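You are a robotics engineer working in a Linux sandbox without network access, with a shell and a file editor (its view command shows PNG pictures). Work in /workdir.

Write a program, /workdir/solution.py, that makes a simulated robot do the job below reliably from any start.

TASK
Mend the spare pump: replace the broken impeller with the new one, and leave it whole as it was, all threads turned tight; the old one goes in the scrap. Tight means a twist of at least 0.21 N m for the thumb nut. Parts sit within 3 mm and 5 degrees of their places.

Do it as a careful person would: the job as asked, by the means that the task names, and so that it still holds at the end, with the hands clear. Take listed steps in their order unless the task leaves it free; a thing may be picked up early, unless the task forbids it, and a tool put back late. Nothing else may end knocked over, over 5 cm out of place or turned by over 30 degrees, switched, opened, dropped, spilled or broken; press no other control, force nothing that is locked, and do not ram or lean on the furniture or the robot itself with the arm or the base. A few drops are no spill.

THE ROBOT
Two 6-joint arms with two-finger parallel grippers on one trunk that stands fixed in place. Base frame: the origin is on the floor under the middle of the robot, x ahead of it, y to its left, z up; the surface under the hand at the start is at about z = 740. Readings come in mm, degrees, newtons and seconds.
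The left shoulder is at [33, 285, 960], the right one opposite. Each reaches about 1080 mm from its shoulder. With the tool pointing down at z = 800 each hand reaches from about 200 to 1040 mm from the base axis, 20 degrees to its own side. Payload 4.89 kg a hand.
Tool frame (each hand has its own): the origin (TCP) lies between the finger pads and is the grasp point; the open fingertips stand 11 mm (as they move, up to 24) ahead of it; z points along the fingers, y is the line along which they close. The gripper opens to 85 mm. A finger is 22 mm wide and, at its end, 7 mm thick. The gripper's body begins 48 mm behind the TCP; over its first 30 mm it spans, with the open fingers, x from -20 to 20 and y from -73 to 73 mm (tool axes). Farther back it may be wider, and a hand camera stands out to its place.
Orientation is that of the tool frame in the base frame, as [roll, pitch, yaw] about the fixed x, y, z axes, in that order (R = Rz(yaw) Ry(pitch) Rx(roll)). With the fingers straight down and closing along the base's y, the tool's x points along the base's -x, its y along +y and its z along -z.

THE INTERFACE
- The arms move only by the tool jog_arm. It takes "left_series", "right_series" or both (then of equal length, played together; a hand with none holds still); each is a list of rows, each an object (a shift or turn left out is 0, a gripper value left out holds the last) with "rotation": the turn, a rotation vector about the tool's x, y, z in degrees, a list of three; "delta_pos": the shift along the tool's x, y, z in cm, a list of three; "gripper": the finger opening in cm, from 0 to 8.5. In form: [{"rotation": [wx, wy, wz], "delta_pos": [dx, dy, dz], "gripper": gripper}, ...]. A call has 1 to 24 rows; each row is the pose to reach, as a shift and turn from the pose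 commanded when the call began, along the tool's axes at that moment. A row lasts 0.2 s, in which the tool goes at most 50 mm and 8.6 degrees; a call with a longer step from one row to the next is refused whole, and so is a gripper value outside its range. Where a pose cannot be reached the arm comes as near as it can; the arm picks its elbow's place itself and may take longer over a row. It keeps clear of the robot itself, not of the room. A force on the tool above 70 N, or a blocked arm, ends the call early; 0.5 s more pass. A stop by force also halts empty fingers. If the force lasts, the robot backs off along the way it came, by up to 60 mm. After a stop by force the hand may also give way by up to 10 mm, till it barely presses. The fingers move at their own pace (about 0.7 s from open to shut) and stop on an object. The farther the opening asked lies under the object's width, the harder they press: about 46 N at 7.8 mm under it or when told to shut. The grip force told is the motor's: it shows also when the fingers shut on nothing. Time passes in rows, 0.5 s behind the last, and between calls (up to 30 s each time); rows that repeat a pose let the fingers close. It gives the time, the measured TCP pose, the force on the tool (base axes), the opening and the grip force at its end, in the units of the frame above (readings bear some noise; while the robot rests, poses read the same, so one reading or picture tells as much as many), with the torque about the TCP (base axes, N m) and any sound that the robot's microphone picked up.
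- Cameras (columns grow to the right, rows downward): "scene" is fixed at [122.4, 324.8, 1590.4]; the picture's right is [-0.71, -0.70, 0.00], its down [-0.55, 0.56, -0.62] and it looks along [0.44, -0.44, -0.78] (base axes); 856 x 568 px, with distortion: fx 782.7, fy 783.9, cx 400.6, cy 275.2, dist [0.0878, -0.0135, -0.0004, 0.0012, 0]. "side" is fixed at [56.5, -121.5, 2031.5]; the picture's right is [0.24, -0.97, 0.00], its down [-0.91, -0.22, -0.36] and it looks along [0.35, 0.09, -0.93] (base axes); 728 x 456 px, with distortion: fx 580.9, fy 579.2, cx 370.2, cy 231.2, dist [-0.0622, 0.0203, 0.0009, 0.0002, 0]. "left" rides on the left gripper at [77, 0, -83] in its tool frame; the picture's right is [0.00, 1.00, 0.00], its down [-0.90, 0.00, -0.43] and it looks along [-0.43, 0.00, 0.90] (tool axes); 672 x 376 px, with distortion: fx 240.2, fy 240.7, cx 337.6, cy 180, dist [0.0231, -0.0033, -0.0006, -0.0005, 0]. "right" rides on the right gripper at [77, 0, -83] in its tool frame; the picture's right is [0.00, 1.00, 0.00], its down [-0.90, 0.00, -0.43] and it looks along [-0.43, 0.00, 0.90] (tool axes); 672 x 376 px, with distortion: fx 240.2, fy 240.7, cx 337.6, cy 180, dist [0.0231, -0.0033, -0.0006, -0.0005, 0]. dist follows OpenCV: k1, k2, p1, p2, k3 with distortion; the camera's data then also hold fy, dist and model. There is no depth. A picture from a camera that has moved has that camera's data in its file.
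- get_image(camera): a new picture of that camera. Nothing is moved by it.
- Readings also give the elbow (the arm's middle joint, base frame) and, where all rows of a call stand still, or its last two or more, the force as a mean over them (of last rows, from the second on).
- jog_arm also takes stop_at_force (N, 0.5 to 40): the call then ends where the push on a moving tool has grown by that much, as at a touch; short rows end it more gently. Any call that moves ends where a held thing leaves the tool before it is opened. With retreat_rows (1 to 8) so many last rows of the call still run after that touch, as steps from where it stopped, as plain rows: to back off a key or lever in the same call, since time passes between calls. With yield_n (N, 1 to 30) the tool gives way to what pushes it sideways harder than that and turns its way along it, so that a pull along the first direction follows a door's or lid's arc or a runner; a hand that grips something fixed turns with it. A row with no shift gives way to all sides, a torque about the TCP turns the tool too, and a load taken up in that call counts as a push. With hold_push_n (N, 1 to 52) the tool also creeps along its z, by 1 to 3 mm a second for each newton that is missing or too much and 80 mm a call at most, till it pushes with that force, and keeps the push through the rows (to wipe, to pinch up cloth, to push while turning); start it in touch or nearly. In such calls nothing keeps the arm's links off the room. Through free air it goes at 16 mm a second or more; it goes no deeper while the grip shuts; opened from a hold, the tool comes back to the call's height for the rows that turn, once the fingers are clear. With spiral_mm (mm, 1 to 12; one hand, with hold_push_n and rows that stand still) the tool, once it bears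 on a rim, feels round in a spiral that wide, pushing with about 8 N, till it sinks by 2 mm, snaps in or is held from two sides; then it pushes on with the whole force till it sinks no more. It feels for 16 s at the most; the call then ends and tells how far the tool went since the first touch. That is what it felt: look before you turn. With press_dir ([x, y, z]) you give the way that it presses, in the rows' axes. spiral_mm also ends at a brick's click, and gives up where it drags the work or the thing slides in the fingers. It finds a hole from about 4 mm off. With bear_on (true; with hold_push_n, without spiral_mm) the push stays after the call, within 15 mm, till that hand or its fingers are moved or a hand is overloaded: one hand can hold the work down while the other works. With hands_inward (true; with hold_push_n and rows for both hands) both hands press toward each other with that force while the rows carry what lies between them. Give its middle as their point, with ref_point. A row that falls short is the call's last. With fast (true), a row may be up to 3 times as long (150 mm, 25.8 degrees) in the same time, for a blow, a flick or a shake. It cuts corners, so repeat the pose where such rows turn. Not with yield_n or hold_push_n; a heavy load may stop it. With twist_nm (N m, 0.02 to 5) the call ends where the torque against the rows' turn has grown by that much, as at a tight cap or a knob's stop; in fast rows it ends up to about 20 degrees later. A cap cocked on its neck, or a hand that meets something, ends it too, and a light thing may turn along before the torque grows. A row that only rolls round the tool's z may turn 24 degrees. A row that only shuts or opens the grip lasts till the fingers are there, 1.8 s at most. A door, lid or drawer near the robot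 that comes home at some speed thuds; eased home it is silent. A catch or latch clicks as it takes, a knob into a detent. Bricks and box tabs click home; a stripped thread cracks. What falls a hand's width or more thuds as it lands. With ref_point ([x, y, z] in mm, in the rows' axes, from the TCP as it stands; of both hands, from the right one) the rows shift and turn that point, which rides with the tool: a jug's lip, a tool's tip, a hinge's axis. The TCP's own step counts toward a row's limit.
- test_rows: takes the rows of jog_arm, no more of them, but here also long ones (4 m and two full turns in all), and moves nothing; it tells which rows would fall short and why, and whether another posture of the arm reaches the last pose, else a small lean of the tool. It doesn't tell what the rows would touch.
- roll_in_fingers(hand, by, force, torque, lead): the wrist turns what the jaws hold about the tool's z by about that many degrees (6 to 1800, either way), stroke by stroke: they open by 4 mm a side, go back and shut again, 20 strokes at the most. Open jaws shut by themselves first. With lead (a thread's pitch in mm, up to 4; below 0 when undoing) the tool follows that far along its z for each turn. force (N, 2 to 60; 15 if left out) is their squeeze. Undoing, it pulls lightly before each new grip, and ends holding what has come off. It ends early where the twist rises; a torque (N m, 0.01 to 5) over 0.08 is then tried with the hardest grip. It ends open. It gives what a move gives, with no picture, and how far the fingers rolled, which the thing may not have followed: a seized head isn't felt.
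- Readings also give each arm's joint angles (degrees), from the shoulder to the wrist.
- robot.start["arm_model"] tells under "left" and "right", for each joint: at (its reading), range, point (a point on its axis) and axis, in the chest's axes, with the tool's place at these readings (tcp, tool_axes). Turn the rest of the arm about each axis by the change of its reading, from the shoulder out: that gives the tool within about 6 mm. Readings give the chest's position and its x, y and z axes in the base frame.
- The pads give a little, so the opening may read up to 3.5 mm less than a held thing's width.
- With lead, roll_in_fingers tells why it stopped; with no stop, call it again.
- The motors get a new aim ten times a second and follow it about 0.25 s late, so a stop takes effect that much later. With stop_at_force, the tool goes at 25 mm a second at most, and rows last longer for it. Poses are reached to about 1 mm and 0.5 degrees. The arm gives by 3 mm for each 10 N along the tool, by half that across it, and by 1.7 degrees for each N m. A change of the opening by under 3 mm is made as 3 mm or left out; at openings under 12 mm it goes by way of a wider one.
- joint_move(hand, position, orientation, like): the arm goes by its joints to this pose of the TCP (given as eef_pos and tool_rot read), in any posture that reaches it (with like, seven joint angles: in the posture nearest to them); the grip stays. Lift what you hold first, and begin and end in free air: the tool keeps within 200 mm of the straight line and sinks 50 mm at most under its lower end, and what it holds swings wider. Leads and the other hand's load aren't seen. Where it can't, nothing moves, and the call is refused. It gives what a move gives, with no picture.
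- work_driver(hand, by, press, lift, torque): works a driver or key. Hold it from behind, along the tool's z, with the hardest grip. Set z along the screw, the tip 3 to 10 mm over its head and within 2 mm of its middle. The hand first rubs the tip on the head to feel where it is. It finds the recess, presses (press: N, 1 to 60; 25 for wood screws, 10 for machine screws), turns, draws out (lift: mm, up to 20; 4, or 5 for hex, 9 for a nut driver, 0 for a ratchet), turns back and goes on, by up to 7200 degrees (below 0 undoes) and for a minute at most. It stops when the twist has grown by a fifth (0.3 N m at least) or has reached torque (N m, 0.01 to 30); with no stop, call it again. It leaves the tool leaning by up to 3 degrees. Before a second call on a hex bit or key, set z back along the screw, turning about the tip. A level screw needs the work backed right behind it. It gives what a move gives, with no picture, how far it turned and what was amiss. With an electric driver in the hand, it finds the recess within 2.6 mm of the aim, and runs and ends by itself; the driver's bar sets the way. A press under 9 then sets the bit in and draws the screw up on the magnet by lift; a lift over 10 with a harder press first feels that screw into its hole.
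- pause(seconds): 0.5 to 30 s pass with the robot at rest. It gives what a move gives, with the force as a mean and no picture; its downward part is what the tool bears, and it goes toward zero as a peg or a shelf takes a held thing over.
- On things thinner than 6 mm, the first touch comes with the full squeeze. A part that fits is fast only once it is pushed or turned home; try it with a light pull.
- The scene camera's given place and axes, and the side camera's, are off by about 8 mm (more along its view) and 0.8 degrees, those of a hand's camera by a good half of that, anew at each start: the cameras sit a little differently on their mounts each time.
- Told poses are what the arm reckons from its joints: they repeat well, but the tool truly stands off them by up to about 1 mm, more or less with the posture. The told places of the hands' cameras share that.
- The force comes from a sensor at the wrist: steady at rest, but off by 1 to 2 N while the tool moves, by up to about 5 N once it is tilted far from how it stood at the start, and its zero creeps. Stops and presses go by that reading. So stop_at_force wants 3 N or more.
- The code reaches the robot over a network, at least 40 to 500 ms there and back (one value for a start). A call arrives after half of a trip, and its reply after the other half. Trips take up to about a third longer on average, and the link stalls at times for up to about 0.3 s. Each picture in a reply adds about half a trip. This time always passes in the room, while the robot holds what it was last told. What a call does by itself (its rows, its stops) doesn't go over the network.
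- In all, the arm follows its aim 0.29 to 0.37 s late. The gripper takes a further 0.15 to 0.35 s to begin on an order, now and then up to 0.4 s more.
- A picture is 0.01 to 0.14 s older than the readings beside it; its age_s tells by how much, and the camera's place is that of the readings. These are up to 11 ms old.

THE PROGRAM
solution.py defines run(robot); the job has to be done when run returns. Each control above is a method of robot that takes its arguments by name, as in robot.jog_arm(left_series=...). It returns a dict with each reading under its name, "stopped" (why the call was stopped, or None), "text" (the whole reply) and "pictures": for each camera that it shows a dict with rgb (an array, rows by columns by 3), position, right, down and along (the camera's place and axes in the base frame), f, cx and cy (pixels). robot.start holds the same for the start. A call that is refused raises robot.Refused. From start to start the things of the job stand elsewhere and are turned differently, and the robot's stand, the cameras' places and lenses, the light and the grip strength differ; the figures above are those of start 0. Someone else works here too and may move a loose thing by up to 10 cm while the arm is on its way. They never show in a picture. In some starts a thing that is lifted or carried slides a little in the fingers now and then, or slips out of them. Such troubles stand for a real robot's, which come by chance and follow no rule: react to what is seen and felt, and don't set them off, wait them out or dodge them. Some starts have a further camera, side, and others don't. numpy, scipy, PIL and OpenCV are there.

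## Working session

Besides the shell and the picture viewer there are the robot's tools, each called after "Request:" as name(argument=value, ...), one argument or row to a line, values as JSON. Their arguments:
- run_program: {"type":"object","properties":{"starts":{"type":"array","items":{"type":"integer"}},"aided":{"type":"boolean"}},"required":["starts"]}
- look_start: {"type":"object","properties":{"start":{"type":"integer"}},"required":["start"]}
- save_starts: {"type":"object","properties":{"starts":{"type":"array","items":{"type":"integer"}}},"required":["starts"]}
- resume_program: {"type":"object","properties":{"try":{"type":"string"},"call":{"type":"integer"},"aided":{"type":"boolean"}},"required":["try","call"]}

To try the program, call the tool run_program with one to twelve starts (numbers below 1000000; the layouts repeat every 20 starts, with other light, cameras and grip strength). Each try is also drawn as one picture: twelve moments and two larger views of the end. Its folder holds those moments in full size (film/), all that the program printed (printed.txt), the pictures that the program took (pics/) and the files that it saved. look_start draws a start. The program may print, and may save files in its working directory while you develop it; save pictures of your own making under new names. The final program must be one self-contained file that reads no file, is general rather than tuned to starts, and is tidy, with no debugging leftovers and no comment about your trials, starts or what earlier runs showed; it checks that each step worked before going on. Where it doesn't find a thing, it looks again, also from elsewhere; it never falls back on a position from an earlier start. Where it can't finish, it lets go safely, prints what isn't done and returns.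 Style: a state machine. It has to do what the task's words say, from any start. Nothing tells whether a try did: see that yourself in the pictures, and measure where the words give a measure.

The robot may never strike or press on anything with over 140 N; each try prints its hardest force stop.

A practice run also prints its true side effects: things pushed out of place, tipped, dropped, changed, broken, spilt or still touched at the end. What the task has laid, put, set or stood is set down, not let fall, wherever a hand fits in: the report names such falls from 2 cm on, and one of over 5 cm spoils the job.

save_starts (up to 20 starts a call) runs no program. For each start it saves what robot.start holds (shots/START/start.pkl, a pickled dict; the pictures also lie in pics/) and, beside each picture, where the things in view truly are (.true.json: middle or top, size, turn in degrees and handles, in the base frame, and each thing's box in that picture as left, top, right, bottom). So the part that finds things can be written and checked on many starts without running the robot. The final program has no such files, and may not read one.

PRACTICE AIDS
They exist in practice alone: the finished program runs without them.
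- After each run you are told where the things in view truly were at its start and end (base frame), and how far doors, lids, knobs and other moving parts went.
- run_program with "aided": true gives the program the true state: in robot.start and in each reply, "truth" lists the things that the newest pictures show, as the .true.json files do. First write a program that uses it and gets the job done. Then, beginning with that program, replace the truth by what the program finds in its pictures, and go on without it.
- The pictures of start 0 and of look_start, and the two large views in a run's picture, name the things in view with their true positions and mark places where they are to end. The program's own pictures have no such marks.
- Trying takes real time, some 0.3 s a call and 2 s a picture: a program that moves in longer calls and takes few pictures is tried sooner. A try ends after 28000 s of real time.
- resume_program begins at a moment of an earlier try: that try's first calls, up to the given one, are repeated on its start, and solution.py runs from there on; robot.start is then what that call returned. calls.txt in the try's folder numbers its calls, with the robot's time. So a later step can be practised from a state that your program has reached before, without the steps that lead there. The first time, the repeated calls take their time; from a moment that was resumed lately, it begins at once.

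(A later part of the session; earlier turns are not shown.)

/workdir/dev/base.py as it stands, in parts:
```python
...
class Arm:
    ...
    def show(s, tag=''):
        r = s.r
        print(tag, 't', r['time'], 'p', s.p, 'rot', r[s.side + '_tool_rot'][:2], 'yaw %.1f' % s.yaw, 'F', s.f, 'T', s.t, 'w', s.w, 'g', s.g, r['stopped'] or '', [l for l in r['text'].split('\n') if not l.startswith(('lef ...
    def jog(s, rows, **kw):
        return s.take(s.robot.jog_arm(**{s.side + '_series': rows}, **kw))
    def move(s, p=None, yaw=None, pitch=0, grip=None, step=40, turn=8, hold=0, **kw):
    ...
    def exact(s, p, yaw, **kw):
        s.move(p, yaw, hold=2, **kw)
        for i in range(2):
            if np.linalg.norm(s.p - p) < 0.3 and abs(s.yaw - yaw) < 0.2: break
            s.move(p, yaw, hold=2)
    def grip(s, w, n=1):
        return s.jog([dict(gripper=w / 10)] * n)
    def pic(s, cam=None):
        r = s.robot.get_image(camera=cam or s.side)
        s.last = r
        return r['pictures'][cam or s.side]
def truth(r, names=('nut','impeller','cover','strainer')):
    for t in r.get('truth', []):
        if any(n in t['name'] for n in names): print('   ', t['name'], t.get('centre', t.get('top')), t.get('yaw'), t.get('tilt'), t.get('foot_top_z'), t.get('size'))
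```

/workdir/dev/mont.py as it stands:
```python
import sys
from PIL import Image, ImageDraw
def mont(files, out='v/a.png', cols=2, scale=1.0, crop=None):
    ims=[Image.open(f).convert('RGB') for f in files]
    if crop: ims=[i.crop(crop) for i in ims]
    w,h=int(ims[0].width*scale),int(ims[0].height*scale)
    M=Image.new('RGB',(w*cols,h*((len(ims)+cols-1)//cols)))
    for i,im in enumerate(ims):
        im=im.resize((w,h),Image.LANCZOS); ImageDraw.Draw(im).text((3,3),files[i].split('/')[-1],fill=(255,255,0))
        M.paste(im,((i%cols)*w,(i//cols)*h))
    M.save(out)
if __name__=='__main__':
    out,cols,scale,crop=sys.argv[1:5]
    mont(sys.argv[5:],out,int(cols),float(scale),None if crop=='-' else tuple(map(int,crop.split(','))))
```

```bash
cd /workdir; d=$(ls -d runs/* | tail -1); echo $d; head -n -12 $d/printed.txt; ls $d/pics/*.png | xargs -n1 basename | tr '\n' ' '; tail -1 $d/calls.txt
```

```text
runs/005_start0
above t 266.9 p [379.9  60.6 790.3] rot [-179.9, 0.1] yaw 0.1 F [ 0.4 -0.5 -0.2] T [ 0.08  0.05 -0.02] w 28.0 g 45.2  
touch t 269.0 p [380.   60.6 784.1] rot [179.8, -0.2] yaw -0.4 F [ 0.1 -0.3  0.7] T [0.04 0.02 0.01] w 28.0 g 46.1 stopped in row 7 (left hand): the force on the tool changed by as much as was asked; the commanded pose now lies on the row's line, as far along as the tool got 
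open t 270.6 p [380.   60.6 784.2] rot [179.8, -0.2] yaw -0.4 F [ 0.2 -0.4  0.6] T [0.04 0.03 0.01] w 49.7 g 0.1  
    new impeller [575.0, 165.0, 754.0] 178.0 0 [740.0, 769.0] [70.0, 70.0, 29.0]
    pump cover [520.0, 10.0, 890.0] -90.0 0 [880.0, 901.0] [136.0, 136.0, 21.0]
    intake strainer [520.0, 10.0, 897.0] -90.0 0 [885.0, 909.0] [134.0, 66.0, 24.0]
    thumb nut [380.0, 61.0, 757.0] 89.0 0 [740.0, 774.0] [28.0, 28.0, 34.0]
    thumb nut [520.0, -46.0, 907.0] -90.0 0 [890.0, 924.0] [28.0, 28.0, 34.0]
at nut t 287.0 p [519.6 -45.7 932.8] rot [179.8, -0.1] yaw -140.0 F [-0.5 -0.3  0.8] T [ 0.04 -0.06  0.  ] w 39.5 g 0.0  
turned t 291.0 p [520.1 -45.7 933.7] rot [179.9, 0.0] yaw 113.0 F [1.9 1.9 0.3] T [ 0.07  0.06 -0.03] w 27.3 g 35.2  
turned t 298.7 p [520.  -45.5 935.4] rot [-179.9, 0.2] yaw 113.1 F [-0.6  4.2  3.9] T [ 0.09  0.1  -0.04] w 28.0 g 40.7  
turned t 306.9 p [520.1 -45.6 935.6] rot [179.9, 0.2] yaw 113.1 F [-1.   5.4  3.1] T [-0.04  0.06 -0.05] w 27.3 g 36.4  
turned t 314.9 p [519.7 -45.1 936.2] rot [-179.9, 0.3] yaw 113.2 F [-0.9  4.7  2.6] T [ 0.01  0.09 -0.02] w 28.0 g 40.3  
turned t 323.0 p [519.8 -45.7 937.2] rot [-179.8, 0.2] yaw 113.2 F [-0.6  4.7  3.9] T [ 0.03  0.12 -0.04] w 27.3 g 35.4  
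turned t 331.3 p [520.  -45.8 938.1] rot [-179.9, 0.3] yaw 113.2 F [-0.8  3.8  3. ] T [ 0.11  0.   -0.04] w 27.6 g 36.7  
turned t 339.6 p [519.8 -45.1 938.3] rot [-179.9, 0.2] yaw 113.2 F [0.3 3.8 3.7] T [ 0.21  0.14 -0.04] w 27.6 g 36.1  
turned t 347.6 p [519.8 -45.2 939.3] rot [-179.9, 0.2] yaw 113.0 F [-0.7  4.8  3.4] T [-0.01  0.02 -0.03] w 27.6 g 36.7  
back t 351.9 p [519.9 -46.9 939.2] rot [179.9, 0.1] yaw -140.2 F [-0.1 -0.3  0.2] T [ 0.03 -0.01 -0.01] w 38.5 g 0.1  
    thumb nut [380.0, 61.0, 757.0] 89.0 0 [740.0, 774.0] [28.0, 28.0, 34.0]
    thumb nut [520.0, -46.0, 913.0] 134.0 0 [896.0, 930.0] [28.0, 28.0, 34.0]
roll t 430.9 p [520.4 -46.3 941.5] rot [-180.0, -0.2] yaw 119.7 F [ 0.  -0.2  0.6] T [0.02 0.02 0.  ] w 41.3 g 0.0  ['fingers rolled: -840.0', 'strokes: 6']
 t 432.8 p [520.5 -46.6 986.3] rot [-180.0, -0.2] yaw 119.7 F [-0.3  0.3  0.1] T [-0.06 -0.05 -0.01] w 41.3 g 0.0  
above t 442.0 p [379.6 -29.5 790.2] rot [-179.4, 0.0] yaw 0.1 F [ 0.1 -0.8  0.1] T [ 0.11  0.01 -0.02] w 41.3 g 0.2  
touch t 444.4 p [380.3 -30.3 779.6] rot [179.9, 0.0] yaw 0.1 F [0.2 0.3 0.9] T [-0.05  0.04  0.  ] w 41.3 g 0.0  
open t 445.9 p [380.3 -30.2 779.6] rot [179.9, 0.0] yaw 0.1 F [0.4 0.1 0.7] T [-0.02  0.07 -0.01] w 50.0 g 0.1  
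    new impeller [575.0, 165.0, 754.0] 178.0 0 [740.0, 769.0] [70.0, 70.0, 29.0]
    pump cover [520.0, 10.0, 891.0] -90.0 0 [880.0, 901.0] [136.0, 136.0, 21.0]
032_scene.png 042_left.png 070_left.png 085_left.png 091_left.png 093_left.png 097_left.png 106_left.png 108_left.png 110_left.png 91 487.1 s get_image
```

```bash
cd /workdir; sed -n 45,64p runs/005_start0/calls.txt | tr '\n' ';'; cat > dev/e5.py <<'EOF'
def setdown(L, xy, zfree, yaw, w):
    L.move([xy[0], xy[1], L.p[2]], yaw)
    L.exact([xy[0], xy[1], zfree + 6], yaw); L.show('above')
    L.move([xy[0], xy[1], zfree - 4], yaw, step=1.5, stop_at_force=3); L.show('touch')
    L.grip(w); L.show('open')
    L.move(L.p + [0, 0, 50], yaw, step=15); L.pic(); truth(L.last)
def run(robot):
    L = Arm(robot, 'left'); L.show()
    L.exact([520, -45.5, 939], -140)
    for k in range(3):
        rows = [dict(gripper=2.0)] + [dict(rotation=[0, 0, -23 * i]) for i in range(1, 12)]
        L.jog(rows + [rows[-1]]); L.show('turned')
        L.jog([dict(delta_pos=[0, 0, -0.2]), dict(delta_pos=[0, 0, -0.35])] + [dict(delta_pos=[0, 0, -0.35])] * 3); L.show('pulled')
        if L.f[2] > -4: break
        rows = [dict(delta_pos=[0, 0, 0.28]), dict(gripper=3.8, delta_pos=[0, 0, 0.28])] + [dict(rotation=[0, 0, 23 * i], delta_pos=[0, 0, 0.28]) for i in range(1, 12)]
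        L.jog(rows)
    L.move(L.p + [0, 0, 10], step=2); L.show()
    L.move(L.p + [0, 0, 35], step=10); L.show()
    setdown(L, [380, -30], 740 + 43.5, 0, 50)
    L.move([380, -30, 990], 0)
    L.exact([520, 10, 990], 0, grip=85); L.pic()
    L.exact([520, 10, 950], 0); L.pic()
    L.exact([520, 10, 950], 90); L.pic()
    L.exact([520, 10, 950], 0, grip=70)
    L.exact([520, 10, 916], 0, step=10); L.show('at strainer')
    L.grip(0); L.show('gripped'); L.pic()
    L.move(L.p + [0, 0, 20], step=3); L.show('lift'); L.pic()
    L.move(L.p + [0, 0, 50], step=10); L.show('lift'); L.pic(); truth(L.last)
    L.move([400, 180, 990], 90)
    setdown(L, [400, 190], 740 + 31, 0, 70)
    L.move([400, 190, 990], 0)
    L.exact([520, 10, 990], 0, grip=85); L.pic()
    L.exact([520, 10, 940], 0); L.pic()
    L.exact([520, 10, 940], 90); L.pic(); truth(L.last)
EOF
cat dev/base.py dev/e5.py > solution.py
```

```text
45 314.9 s jog_arm;46 319.2 s jog_arm;47 323.0 s jog_arm;48 327.3 s jog_arm;49 331.3 s jog_arm;50 335.7 s jog_arm;51 339.6 s jog_arm;52 343.8 s jog_arm;53 347.6 s jog_arm;54 351.9 s jog_arm;55 352.1 s get_image;56 357.1 s jog_arm;57 358.6 s jog_arm;58 360.1 s jog_arm;59 430.9 s roll_in_fingers;60 432.8 s jog_arm;61 436.6 s jog_arm;62 439.1 s jog_arm;63 440.5 s jog_arm;64 442.0 s jog_arm;
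```

Request:
resume_program(
  try="005_start0",
  call=55,
  aided=true,
)

```text
start 0: the program ran to its end; ended at 452 s after 60 calls; force stops 0; side effects: none; picture: runs/006_start0/film.png
truly, at the start (base frame, mm): new impeller middle [575.0, 165.0, 754.0], turned 178.0 degrees; pump cover middle [520.0, 10.0, 890.0], turned -90.0 degrees; intake strainer middle [520.0, 10.0, 897.0], turned -90.0 degrees; thumb nut middle [520.0, 66.0, 907.0], turned -90.0 degrees; thumb nut middle [520.0, -46.0, 907.0], turned -90.0 degrees; scrap top [525.0, -182.0, 744.0], turned -107.0 degrees; scrap tray middle [525.0, -182.0, 752.0], turned -107.0 degrees; red two-by-two brick middle [541.0, -299.0, 752.0], turned 91.0 degrees; black round brick middle [536.0, -354.0, 752.0], turned 87.0 degrees; white two-by-two building plate middle [426.0, -303.0, 745.0], turned 91.0 degrees; yellow two-by-ten building plate middle [483.0, -367.0, 745.0], turned -88.0 degrees; black round brick middle [425.0, -361.0, 752.0], turned 85.0 degrees; leaflet middle [760.0, -80.0, 873.0], turned -89.0 degrees; green two-by-four brick middle [368.0, -318.0, 752.0], turned -89.0 degrees; black two-by-two brick middle [543.0, -405.0, 752.0], turned 92.0 degrees; blue two-by-two sloped brick middle [425.0, -419.0, 752.0], turned -89.0 degrees
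truly, at the end (base frame, mm): new impeller middle [575.0, 165.0, 754.0], turned 178.0 degrees; pump cover middle [520.0, 10.0, 891.0], turned -90.0 degrees; intake strainer middle [400.0, 191.0, 752.0], turned -90.0 degrees; thumb nut middle [380.0, 61.0, 757.0], turned 89.0 degrees; thumb nut middle [379.0, -30.0, 757.0], turned -85.0 degrees; broken impeller middle [520.0, 10.0, 876.0], turned -90.0 degrees; scrap top [525.0, -182.0, 744.0], turned -107.0 degrees; scrap tray middle [525.0, -182.0, 752.0], turned -107.0 degrees; leaflet middle [760.0, -80.0, 873.0], turned -89.0 degrees; black round brick middle [425.0, -361.0, 752.0], turned 85.0 degrees; blue two-by-two sloped brick middle [425.0, -419.0, 752.0], turned -89.0 degrees; yellow two-by-ten building plate middle [483.0, -367.0, 745.0], turned -88.0 degrees; black two-by-two brick middle [543.0, -405.0, 752.0], turned 92.0 degrees; orange round brick middle [358.0, -385.0, 752.0], turned 96.0 degrees; white two-by-three brick middle [367.0, -443.0, 752.0], turned -87.0 degrees; black round brick middle [536.0, -354.0, 752.0], turned 87.0 degrees
t [380.0, 61.0, 757.0] 89.0 0 [740.0, 774.0] [28.0, 28.0, 34.0]
    thumb nut [379.0, -30.0, 757.0] -85.0 0 [740.0, 774.0] [28.0, 28.0, 34.0]
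at strainer t 408.0 p [519.7  10.1 915.3] rot [179.9, -0.1] yaw -0.1 F [0.  0.  1.2] T [ 0.    0.   -0.01] w 70.3 g 0.1  
gripped t 410.2 p [519.3  10.3 915.5] rot [180.0, 0.0] yaw -0.1 F [-0.3 -0.1  0.3] T [ 0.01 -0.03 -0.02] w 56.0 g 45.1  
lift t 412.8 p [519.4  10.1 935.5] rot [180.0, 0.0] yaw -0.1 F [-0.5  0.4  0.1] T [-0.05 -0.08 -0.01] w 56.0 g 45.0  
lift t 415.1 p [519.1  10.2 985.2] rot [180.0, 0.0] yaw -0.1 F [ 0.  -0.3  0.2] T [ 0.04  0.01 -0.01] w 56.0 g 45.6  
    new impeller [575.0, 165.0, 754.0] 178.0 0 [740.0, 769.0] [70.0, 70.0, 29.0]
    pump cover [520.0, 10.0, 891.0] -90.0 0 [880.0, 901.0] [136.0, 136.0, 21.0]
    intake strainer [519.0, 10.0, 967.0] -90.0 0 [955.0, 979.0] [134.0, 66.0, 24.0]
    thumb nut [380.0, 61.0, 757.0] 89.0 0 [740.0, 774.0] [28.0, 28.0, 34.0]
    thumb nut [379.0, -30.0, 757.0] -85.0 0 [740.0, 774.0] [28.0, 28.0, 34.0]
    broken impeller [520.0, 10.0, 876.0] -90.0 0 [862.0, 891.0] [70.0, 70.0, 29.0]
above t 427.2 p [400.1 189.8 776.8] rot [179.9, 0.2] yaw -0.2 F [-0.3 -0.4 -0.2] T [ 0.05 -0.01 -0.01] w 56.0 g 45.0  
touch t 429.4 p [400.2 190.7 770.7] rot [-179.9, -0.2] yaw 0.3 F [-0.2  0.   1.4] T [0.03 0.01 0.  ] w 56.0 g 45.2 stopped in row 7 (left hand): the force on the tool changed by as much as was asked; the commanded pose now lies on the row's line, as far along as the tool got 
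open t 430.9 p [400.2 190.7 770.7] rot [-179.9, -0.2] yaw 0.3 F [-0.1  0.1  0.4] T [-0.02  0.01 -0.01] w 70.0 g 0.0  
    new impeller [575.0, 165.0, 754.0] 178.0 0 [740.0, 769.0] [70.0, 70.0, 29.0]
    pump cover [520.0, 10.0, 891.0] -90.0 0 [880.0, 901.0] [136.0, 136.0, 21.0]
    intake strainer [400.0, 191.0, 752.0] -90.0 0 [740.0, 764.0] [134.0, 66.0, 24.0]
    thumb nut [380.0, 61.0, 757.0] 89.0 0 [740.0, 774.0] [28.0, 28.0, 34.0]
    thumb nut [379.0, -30.0, 757.0] -85.0 0 [740.0, 774.0] [28.0, 28.0, 34.0]
    new impeller [575.0, 165.0, 754.0] 178.0 0 [740.0, 769.0] [70.0, 70.0, 29.0]
    pump cover [520.0, 10.0, 891.0] -90.0 0 [880.0, 901.0] [136.0, 136.0, 21.0]
    intake strainer [400.0, 191.0, 752.0] -90.0 0 [740.0, 764.0] [134.0, 66.0, 24.0]
    thumb nut [380.0, 61.0, 757.0] 89.0 0 [740.0, 774.0] [28.0, 28.0, 34.0]
    thumb nut [379.0, -30.0, 757.0] -85.0 0 [740.0, 774.0] [28.0, 28.0, 34.0]
    broken impeller [520.0, 10.0, 876.0] -90.0 0 [862.0, 891.0] [70.0, 70.0, 29.0]
```

```bash
cd /workdir; d=$(ls -d runs/* | tail -1); echo $d; cut -c1-170 $d/printed.txt | grep -v '^    '; ls $d/pics/*.png | xargs -n1 basename | tr '\n' ' '; tail -1 $d/calls.txt; python3 dev/mont.py v/a.png 3 1.3 130,0,540,376 $d/pics/*_left.png
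```

```text
runs/006_start0
 t 352.1 p [520.  -46.6 939.2] rot [179.9, 0.1] yaw -140.2 F [ 0.1 -0.6 -0.1] T [ 0.07  0.01 -0.01] w 38.5 g 0.2  ['taken']
turned t 360.5 p [520.1 -45.7 940.1] rot [179.8, 0.2] yaw 113.0 F [ 0.2 -0.2  3.2] T [-0.02  0.01 -0.01] w 28.0 g 36.1  
pulled t 362.4 p [519.6 -45.5 941.7] rot [179.8, 0.3] yaw 112.7 F [ 0.4 -0.1 -0.6] T [ 0.01  0.06 -0.01] w 28.0 g 36.2  
 t 364.4 p [519.7 -45.4 952.9] rot [-180.0, -0.2] yaw 112.7 F [ 0.4 -0.5 -0.8] T [ 0.06  0.05 -0.01] w 28.0 g 35.5  
 t 366.0 p [519.6 -45.3 987.7] rot [179.9, -0.2] yaw 112.7 F [ 0.   0.1 -0.7] T [-0.02  0.   -0.01] w 28.0 g 36.4  
above t 375.0 p [379.9 -30.  790. ] rot [-180.0, 0.0] yaw 0.1 F [ 0.  -0.6 -0.2] T [0.1  0.01 0.  ] w 28.0 g 36.0  
touch t 377.1 p [380.4 -29.7 783.8] rot [-180.0, 0.0] yaw 0.1 F [-0.5 -0.7  1.2] T [ 0.06 -0.06  0.  ] w 28.0 g 35.7 stopped in row 7 (left hand): the force on the tool c
open t 378.9 p [380.4 -29.7 783.8] rot [-180.0, 0.0] yaw 0.1 F [-0.3 -0.4  1. ] T [ 0.06 -0.05  0.  ] w 49.7 g 0.1  
at strainer t 408.0 p [519.7  10.1 915.3] rot [179.9, -0.1] yaw -0.1 F [0.  0.  1.2] T [ 0.    0.   -0.01] w 70.3 g 0.1  
gripped t 410.2 p [519.3  10.3 915.5] rot [180.0, 0.0] yaw -0.1 F [-0.3 -0.1  0.3] T [ 0.01 -0.03 -0.02] w 56.0 g 45.1  
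lift t 412.8 p [519.4  10.1 935.5] rot [180.0, 0.0] yaw -0.1 F [-0.5  0.4  0.1] T [-0.05 -0.08 -0.01] w 56.0 g 45.0  
lift t 415.1 p [519.1  10.2 985.2] rot [180.0, 0.0] yaw -0.1 F [ 0.  -0.3  0.2] T [ 0.04  0.01 -0.01] w 56.0 g 45.6  
above t 427.2 p [400.1 189.8 776.8] rot [179.9, 0.2] yaw -0.2 F [-0.3 -0.4 -0.2] T [ 0.05 -0.01 -0.01] w 56.0 g 45.0  
touch t 429.4 p [400.2 190.7 770.7] rot [-179.9, -0.2] yaw 0.3 F [-0.2  0.   1.4] T [0.03 0.01 0.  ] w 56.0 g 45.2 stopped in row 7 (left hand): the force on the tool cha
open t 430.9 p [400.2 190.7 770.7] rot [-179.9, -0.2] yaw 0.3 F [-0.1  0.1  0.4] T [-0.02  0.01 -0.01] w 70.0 g 0.0  
072_left.png 089_left.png 093_left.png 097_left.png 101_left.png 109_left.png 111_left.png 113_left.png 123_left.png 128_left.png 132_left.png 137_left.png 115 452.0 s get_image
```

View /workdir/v/a.png

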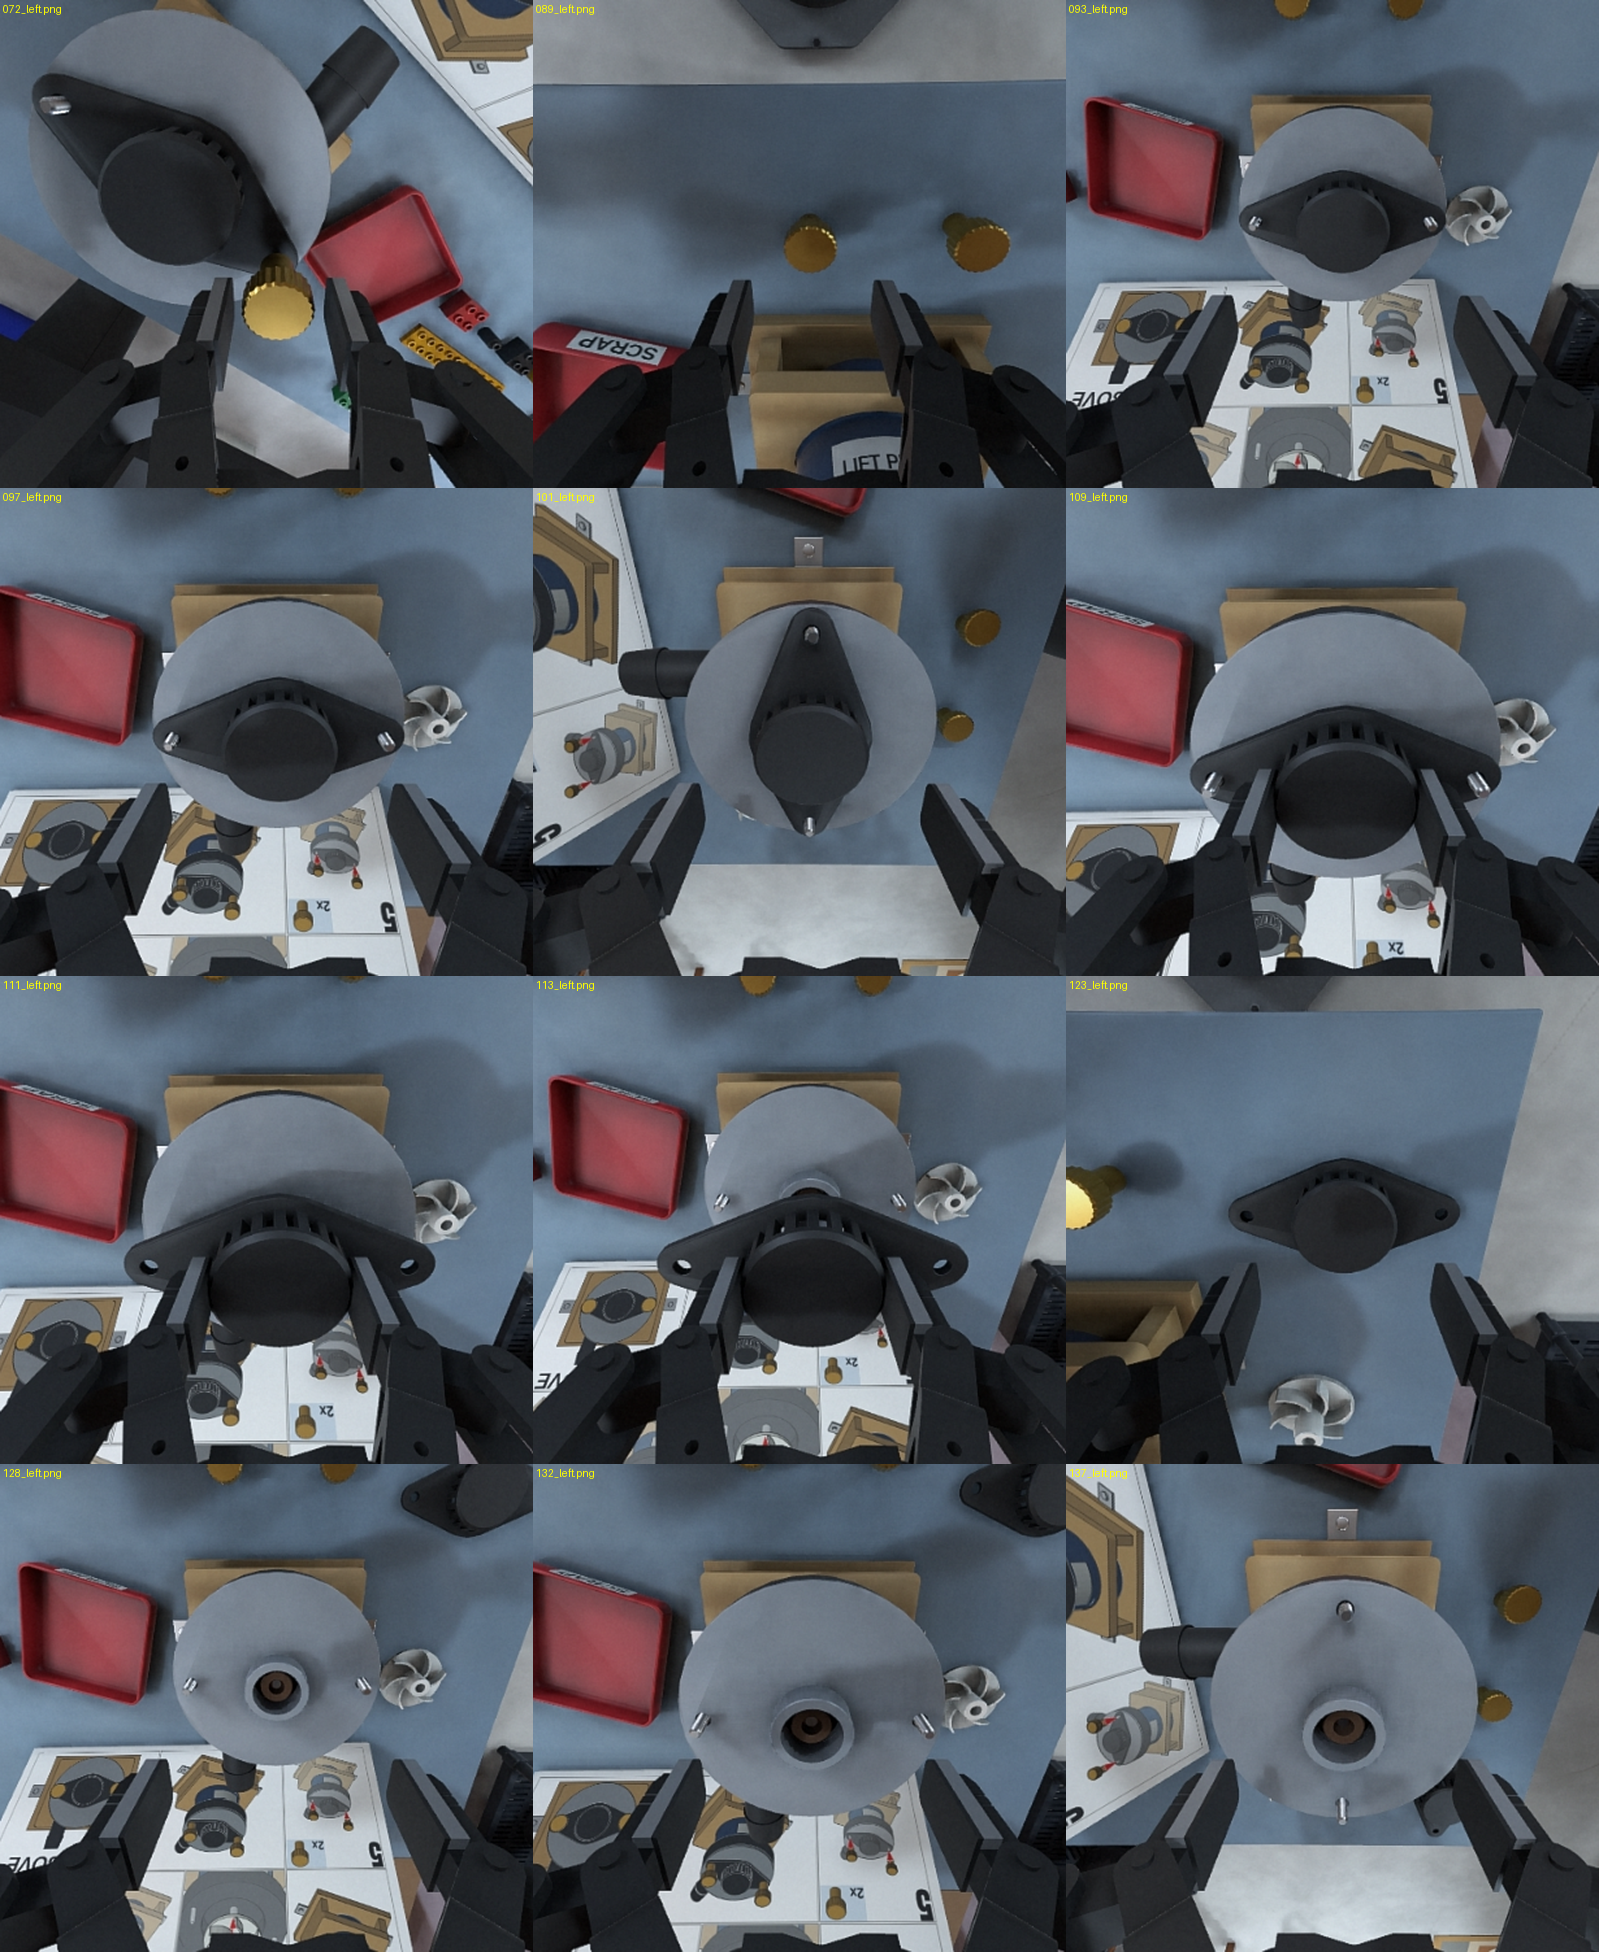

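```bash
cd /workdir; cat > dev/cam.py <<'EOF'
import json, numpy as np, cv2
from PIL import Image
def load(path):
    path = path.replace('.png', '')
    d = json.load(open(path + '.json')); d['rgb'] = np.array(Image.open(path + '.png').convert('RGB'))
    return d
def axes(c): return np.array([c['right'], c['down'], c['along']], float)
def project(c, P):
    q = (np.asarray(P, float) - c['position']) @ axes(c).T
    x, y = q[..., 0] / q[..., 2], q[..., 1] / q[..., 2]
    k1, k2, p1, p2, k3 = c['dist']; r2 = x * x + y * y
    s = 1 + k1 * r2 + k2 * r2 ** 2 + k3 * r2 ** 3
    return np.stack([c['cx'] + c['f'] * (x * s + 2 * p1 * x * y + p2 * (r2 + 2 * x * x)), c['cy'] + c['fy'] * (y * s + p1 * (r2 + 2 * y * y) + 2 * p2 * x * y)], -1)
def ortho(c, cx, cy, z, half, res):
    n = int(2 * half / res)
    g = (np.arange(n) - (n - 1) / 2) * res
    X, Y = np.meshgrid(cx - g, cy - g, indexing='ij')
    uv = project(c, np.stack([X, Y, np.full_like(X, z)], -1)).astype(np.float32)
    return cv2.remap(c['rgb'], uv[..., 0], uv[..., 1], cv2.INTER_CUBIC)
def grid(im, cx, cy, half, res, step):
    im = im.copy(); n = im.shape[0]
    for k in range(-int(half // step), int(half // step) + 1):
        i = int(round((n - 1) / 2 - k * step / res))
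        o = im.copy(); cv2.line(o, (0, i), (n, i), (255, 255, 0), 1); cv2.line(o, (i, 0), (i, n), (255, 255, 0), 1)
        im = cv2.addWeighted(im, .7, o, .3, 0)
        cv2.putText(im, str(k * step), (2, i - 2), 0, .35, (255, 255, 0)); cv2.putText(im, str(k * step), (i + 2, 10), 0, .35, (255, 255, 0))
    return im
EOF
python3 -c "
import sys; sys.path.insert(0,'dev')
from cam import *
a=[grid(ortho(load(f),520,10,740,400,1),520,10,400,1,50) for f in ['runs/002_start0/pics/003_left','shots/0/pics/000_side']]
Image.fromarray(np.hstack(a)).save('v/b.png')
"
cat > dev/e6.py <<'EOF'
def setdown(L, xy, zfree, yaw, w):
    L.move([xy[0], xy[1], L.p[2]], yaw)
    L.exact([xy[0], xy[1], zfree + 6], yaw); L.show('above')
    L.move([xy[0], xy[1], zfree - 4], yaw, step=1.5, stop_at_force=3); L.show('touch')
    L.grip(w); L.show('open')
    L.move(L.p + [0, 0, 50], yaw, step=15); L.pic(); truth(L.last)
def run(robot):
    L = Arm(robot, 'left'); L.show()
    L.exact([520, 10, 940], 0, grip=55)
    L.exact([520, 10, 910], 0, step=10); L.show('at cover')
    L.grip(0); L.show('gripped'); L.pic()
    L.move(L.p + [0, 0, 20], step=3); L.show('lift'); L.pic()
    L.move(L.p + [0, 0, 50], step=10); L.show('lift'); L.pic(); truth(L.last, ('cover',))
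    L.move([660, 230, 1010], 0)
    setdown(L, [680, 228], 740 + 30, 0, 55)
    L.move([680, 228, 1010], 0)
    L.exact([520, 10, 990], 0, grip=85); L.pic()
    L.exact([520, 10, 930], 0); L.pic()
    L.exact([520, 10, 930], 90); L.pic(); truth(L.last, ('impeller',))
    L.exact([520, 10, 930], 0, grip=30); L.pic()
    L.move([520, 10, 900], 0, step=2, stop_at_force=4); L.show('at hub')
    L.grip(0); L.show('gripped'); L.pic()
    for k in range(6):
        L.move(L.p + [0, 0, 4], step=2, hold=2); L.show('lift')
    L.move(L.p + [0, 0, 30], step=5, hold=2); L.show('lift'); L.pic(); truth(L.last, ('impeller',))
    L.move([520, 10, 1000], 0)
    setdown(L, [525, -182], 744 + 38, 0, 40)
    L.move([525, -182, 1000], 0)
    L.exact([520, 10, 980], 0, grip=85); L.pic()
    L.exact([520, 10, 920], 0); L.pic()
    L.exact([520, 10, 920], 90); L.pic()
EOF
cat dev/base.py dev/e6.py > solution.py
```

```text
(no output)
```

View /workdir/v/b.png

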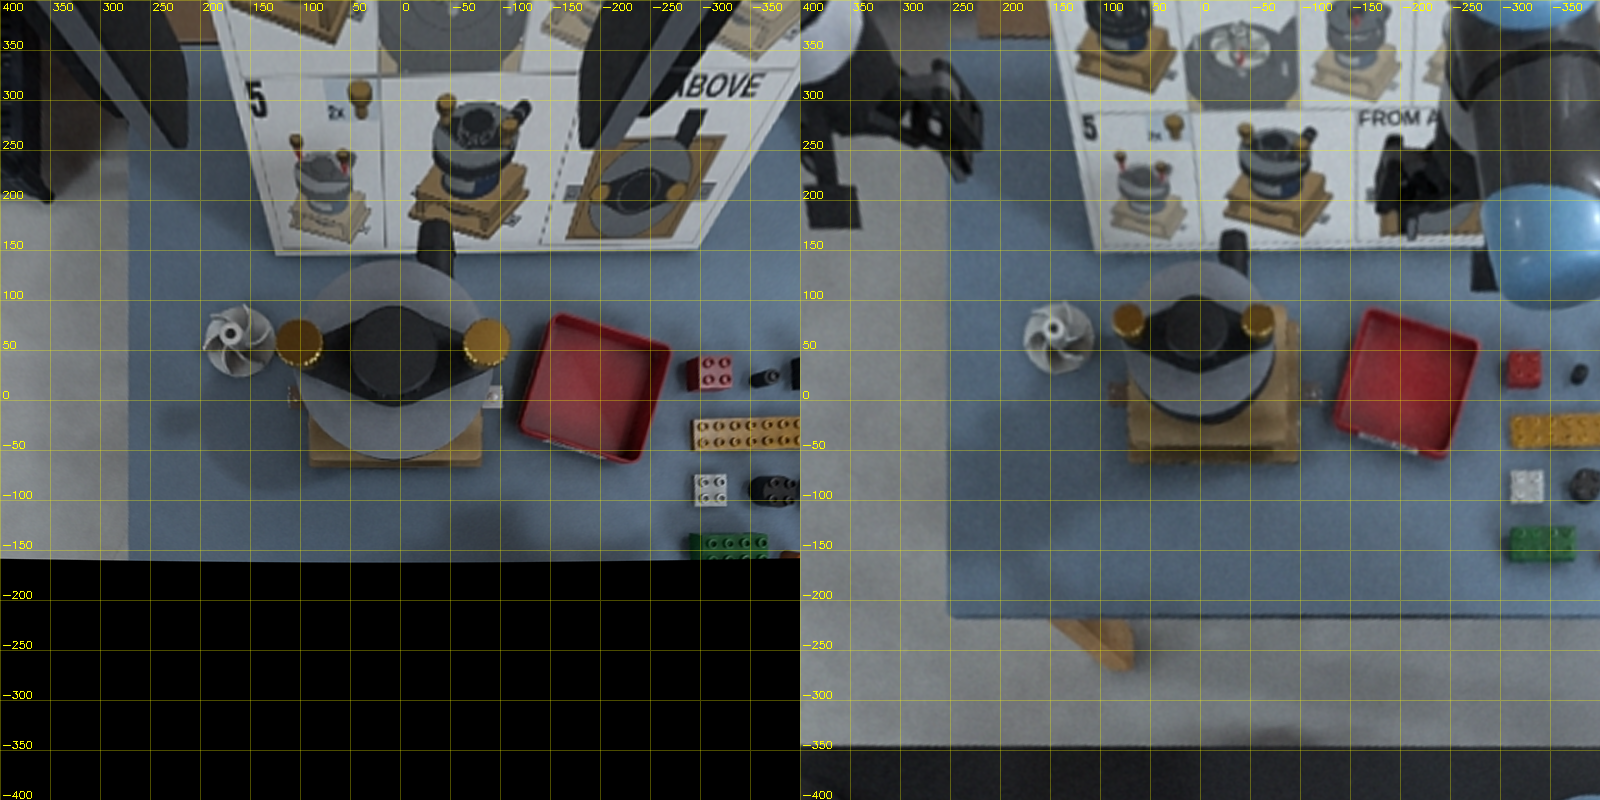

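```bash
cd /workdir; sed -i 's/\[680, 228/[690, 207/g; s/\[660, 230/[690, 207/' dev/e6.py; cat dev/base.py dev/e6.py > solution.py
```

```text
(no output)
```

Request:
resume_program(
  try="006_start0",
  call=115,
  aided=true,
)

```text
start 0: the program ran to its end; ended at 562 s after 69 calls; force stops 0; side effects: none; picture: runs/007_start0/film.png
truly, at the start (base frame, mm): new impeller middle [575.0, 165.0, 754.0], turned 178.0 degrees; pump cover middle [520.0, 10.0, 890.0], turned -90.0 degrees; intake strainer middle [520.0, 10.0, 897.0], turned -90.0 degrees; thumb nut middle [520.0, 66.0, 907.0], turned -90.0 degrees; thumb nut middle [520.0, -46.0, 907.0], turned -90.0 degrees; scrap top [525.0, -182.0, 744.0], turned -107.0 degrees; scrap tray middle [525.0, -182.0, 752.0], turned -107.0 degrees; red two-by-two brick middle [541.0, -299.0, 752.0], turned 91.0 degrees; black round brick middle [536.0, -354.0, 752.0], turned 87.0 degrees; white two-by-two building plate middle [426.0, -303.0, 745.0], turned 91.0 degrees; yellow two-by-ten building plate middle [483.0, -367.0, 745.0], turned -88.0 degrees; black round brick middle [425.0, -361.0, 752.0], turned 85.0 degrees; leaflet middle [760.0, -80.0, 873.0], turned -89.0 degrees; green two-by-four brick middle [368.0, -318.0, 752.0], turned -89.0 degrees; black two-by-two brick middle [543.0, -405.0, 752.0], turned 92.0 degrees; blue two-by-two sloped brick middle [425.0, -419.0, 752.0], turned -89.0 degrees
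truly, at the end (base frame, mm): new impeller middle [575.0, 165.0, 754.0], turned 178.0 degrees; pump cover middle [690.0, 207.0, 751.0], turned -91.0 degrees; intake strainer middle [400.0, 191.0, 752.0], turned -90.0 degrees; thumb nut middle [380.0, 61.0, 757.0], turned 89.0 degrees; thumb nut middle [379.0, -30.0, 757.0], turned -85.0 degrees; broken impeller middle [524.0, -182.0, 758.0], turned -91.0 degrees; scrap top [525.0, -182.0, 744.0], turned -107.0 degrees; scrap tray middle [525.0, -182.0, 752.0], turned -107.0 degrees; leaflet middle [760.0, -80.0, 873.0], turned -89.0 degrees; black round brick middle [425.0, -361.0, 752.0], turned 85.0 degrees; blue two-by-two sloped brick middle [425.0, -419.0, 752.0], turned -89.0 degrees; red two-by-two brick middle [541.0, -299.0, 752.0], turned 91.0 degrees; yellow two-by-ten building plate middle [483.0, -367.0, 745.0], turned -88.0 degrees; black two-by-two brick middle [543.0, -405.0, 752.0], turned 92.0 degrees; orange round brick middle [358.0, -385.0, 752.0], turned 96.0 degrees; white two-by-three brick middle [367.0, -443.0, 752.0], turned -87.0 degrees
774.0] [28.0, 28.0, 34.0]
    thumb nut [379.0, -30.0, 757.0] -85.0 0 [740.0, 774.0] [28.0, 28.0, 34.0]
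    new impeller [575.0, 165.0, 754.0] 178.0 0 [740.0, 769.0] [70.0, 70.0, 29.0]
    broken impeller [520.0, 10.0, 876.0] -90.0 0 [862.0, 891.0] [70.0, 70.0, 29.0]
at hub t 513.0 p [520.2  10.1 900.1] rot [-179.8, -0.2] yaw 0.3 F [ 0.1 -0.1  1. ] T [ 0.02  0.02 -0.01] w 30.4 g 0.2  
gripped t 514.6 p [520.1  10.2 900. ] rot [-179.8, -0.2] yaw 0.3 F [ 0.1 -0.1  1.3] T [ 0.04  0.03 -0.01] w 20.6 g 45.8  
lift t 516.7 p [520.2  10.2 901.1] rot [-179.8, -0.2] yaw 0.3 F [-0.1 -0.4 -6.2] T [ 0.06  0.02 -0.02] w 20.6 g 45.7  
lift t 518.3 p [520.2  10.2 905.8] rot [179.9, 0.1] yaw 0.3 F [-0.4 -0.6 -5.9] T [ 0.05  0.08 -0.01] w 20.6 g 45.4  
lift t 520.0 p [520.2  10.3 909.3] rot [179.9, 0.1] yaw 0.3 F [ 0.1 -0.1 -6.7] T [0.01 0.09 0.  ] w 20.6 g 46.0  
lift t 521.6 p [520.2  10.4 915.9] rot [179.9, 0.1] yaw 0.3 F [-0.7 -0.4 -6.7] T [ 0.04  0.02 -0.02] w 20.6 g 45.7  
lift t 523.2 p [520.2  10.3 921.6] rot [179.9, 0.2] yaw 0.3 F [-0.1 -0.7 -0.3] T [ 0.09  0.01 -0.01] w 20.6 g 45.7  
lift t 525.0 p [520.4  10.5 925.6] rot [-179.8, -0.2] yaw 0.3 F [0.3 0.  0.1] T [-0.01  0.05 -0.02] w 20.6 g 45.4  
lift t 527.7 p [520.4  10.4 953.6] rot [-179.8, -0.2] yaw 0.3 F [ 0.4 -0.6 -0.1] T [ 0.08  0.07 -0.02] w 20.6 g 46.0  
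    new impeller [575.0, 165.0, 754.0] 178.0 0 [740.0, 769.0] [70.0, 70.0, 29.0]
    broken impeller [520.0, 10.0, 930.0] -90.0 0 [915.0, 944.0] [70.0, 70.0, 29.0]
above t 537.2 p [ 525.3 -182.3  789.8] rot [-180.0, 0.2] yaw -0.1 F [ 1.6 -1.7 13.5] T [0.1  0.12 0.  ] w 20.6 g 45.4  
touch t 538.4 p [ 525.3 -182.3  789.8] rot [-180.0, 0.2] yaw -0.1 F [ 0.8 -0.3  1. ] T [0.02 0.1  0.  ] w 20.6 g 45.7 stopped in row 2 (left hand): the force on the tool changed by as much as was asked; the commanded pose now lies on the row's line, as far along as the tool got 
open t 540.6 p [ 524.5 -183.   789.6] rot [179.6, -0.1] yaw -0.1 F [ 0.1 -0.6  0.2] T [ 0.07  0.01 -0.02] w 39.5 g 0.1  
    new impeller [575.0, 165.0, 754.0] 178.0 0 [740.0, 769.0] [70.0, 70.0, 29.0]
    pump cover [690.0, 207.0, 751.0] -91.0 0 [740.0, 761.0] [136.0, 136.0, 21.0]
    intake strainer [400.0, 191.0, 752.0] -90.0 0 [740.0, 764.0] [134.0, 66.0, 24.0]
    thumb nut [380.0, 61.0, 757.0] 89.0 0 [740.0, 774.0] [28.0, 28.0, 34.0]
    thumb nut [379.0, -30.0, 757.0] -85.0 0 [740.0, 774.0] [28.0, 28.0, 34.0]
    broken impeller [524.0, -182.0, 758.0] -91.0 0 [744.0, 773.0] [70.0, 70.0, 29.0]
```

```bash
cd /workdir; d=$(ls -d runs/* | tail -1); echo $d; cut -c1-130 $d/printed.txt | head -n -10 | grep -v 'nut\|strainer'; tail -1 $d/calls.txt; python3 dev/mont.py v/a.png 4 1.2 170,20,510,376 $(ls $d/pics/*_left.png | tail -n +2)
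```

```text
runs/007_start0
 t 452.0 p [519.8  10.3 939.6] rot [180.0, 0.1] yaw 90.3 F [ 0.  -0.1  0.2] T [ 0.    0.02 -0.01] w 84.7 g 0.2  ['taken']
at cover t 463.3 p [520.4  10.4 909.5] rot [-179.7, -0.2] yaw 0.2 F [ 0.4 -0.1  1.1] T [ 0.    0.06 -0.02] w 54.9 g 0.2  
gripped t 466.0 p [520.4  10.4 909.6] rot [-179.6, -0.2] yaw 0.2 F [-0.5  0.   2.5] T [0.16 0.1  0.04] w 39.9 g 45.3  
lift t 468.6 p [520.2  10.3 930.1] rot [180.0, 0.2] yaw 0.2 F [ 0.3 -0.9 -0.9] T [ 0.12  0.06 -0.01] w 39.9 g 45.4  
lift t 470.8 p [520.   10.2 979.4] rot [180.0, 0.1] yaw 0.2 F [ 0.1 -0.7 -0.3] T [ 0.09  0.01 -0.02] w 39.9 g 44.9  
    pump cover [520.0, 10.0, 960.0] -90.0 0 [949.0, 972.0] [136.0, 136.0, 21.0]
above t 479.9 p [689.6 207.  775.8] rot [179.8, 0.2] yaw 0.2 F [ 0.1 -0.3 -0.1] T [ 0.05  0.03 -0.01] w 39.9 g 45.0  
touch t 482.0 p [690.1 206.7 769.9] rot [-179.9, 0.1] yaw -0.3 F [ 0.4 -0.1  2.1] T [-0.07  0.09 -0.02] w 39.9 g 45.2 stopped in r
open t 483.5 p [690.1 206.7 770. ] rot [-180.0, 0.1] yaw -0.3 F [ 0.2 -0.5  0.9] T [ 0.07  0.04 -0.02] w 54.9 g 0.1  
    new impeller [575.0, 165.0, 754.0] 178.0 0 [740.0, 769.0] [70.0, 70.0, 29.0]
    pump cover [690.0, 207.0, 751.0] -91.0 0 [740.0, 761.0] [136.0, 136.0, 21.0]
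    new impeller [575.0, 165.0, 754.0] 178.0 0 [740.0, 769.0] [70.0, 70.0, 29.0]
    broken impeller [520.0, 10.0, 876.0] -90.0 0 [862.0, 891.0] [70.0, 70.0, 29.0]
at hub t 513.0 p [520.2  10.1 900.1] rot [-179.8, -0.2] yaw 0.3 F [ 0.1 -0.1  1. ] T [ 0.02  0.02 -0.01] w 30.4 g 0.2  
gripped t 514.6 p [520.1  10.2 900. ] rot [-179.8, -0.2] yaw 0.3 F [ 0.1 -0.1  1.3] T [ 0.04  0.03 -0.01] w 20.6 g 45.8  
lift t 516.7 p [520.2  10.2 901.1] rot [-179.8, -0.2] yaw 0.3 F [-0.1 -0.4 -6.2] T [ 0.06  0.02 -0.02] w 20.6 g 45.7  
lift t 518.3 p [520.2  10.2 905.8] rot [179.9, 0.1] yaw 0.3 F [-0.4 -0.6 -5.9] T [ 0.05  0.08 -0.01] w 20.6 g 45.4  
lift t 520.0 p [520.2  10.3 909.3] rot [179.9, 0.1] yaw 0.3 F [ 0.1 -0.1 -6.7] T [0.01 0.09 0.  ] w 20.6 g 46.0  
lift t 521.6 p [520.2  10.4 915.9] rot [179.9, 0.1] yaw 0.3 F [-0.7 -0.4 -6.7] T [ 0.04  0.02 -0.02] w 20.6 g 45.7  
lift t 523.2 p [520.2  10.3 921.6] rot [179.9, 0.2] yaw 0.3 F [-0.1 -0.7 -0.3] T [ 0.09  0.01 -0.01] w 20.6 g 45.7  
lift t 525.0 p [520.4  10.5 925.6] rot [-179.8, -0.2] yaw 0.3 F [0.3 0.  0.1] T [-0.01  0.05 -0.02] w 20.6 g 45.4  
lift t 527.7 p [520.4  10.4 953.6] rot [-179.8, -0.2] yaw 0.3 F [ 0.4 -0.6 -0.1] T [ 0.08  0.07 -0.02] w 20.6 g 46.0  
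    new impeller [575.0, 165.0, 754.0] 178.0 0 [740.0, 769.0] [70.0, 70.0, 29.0]
184 561.5 s get_image
```

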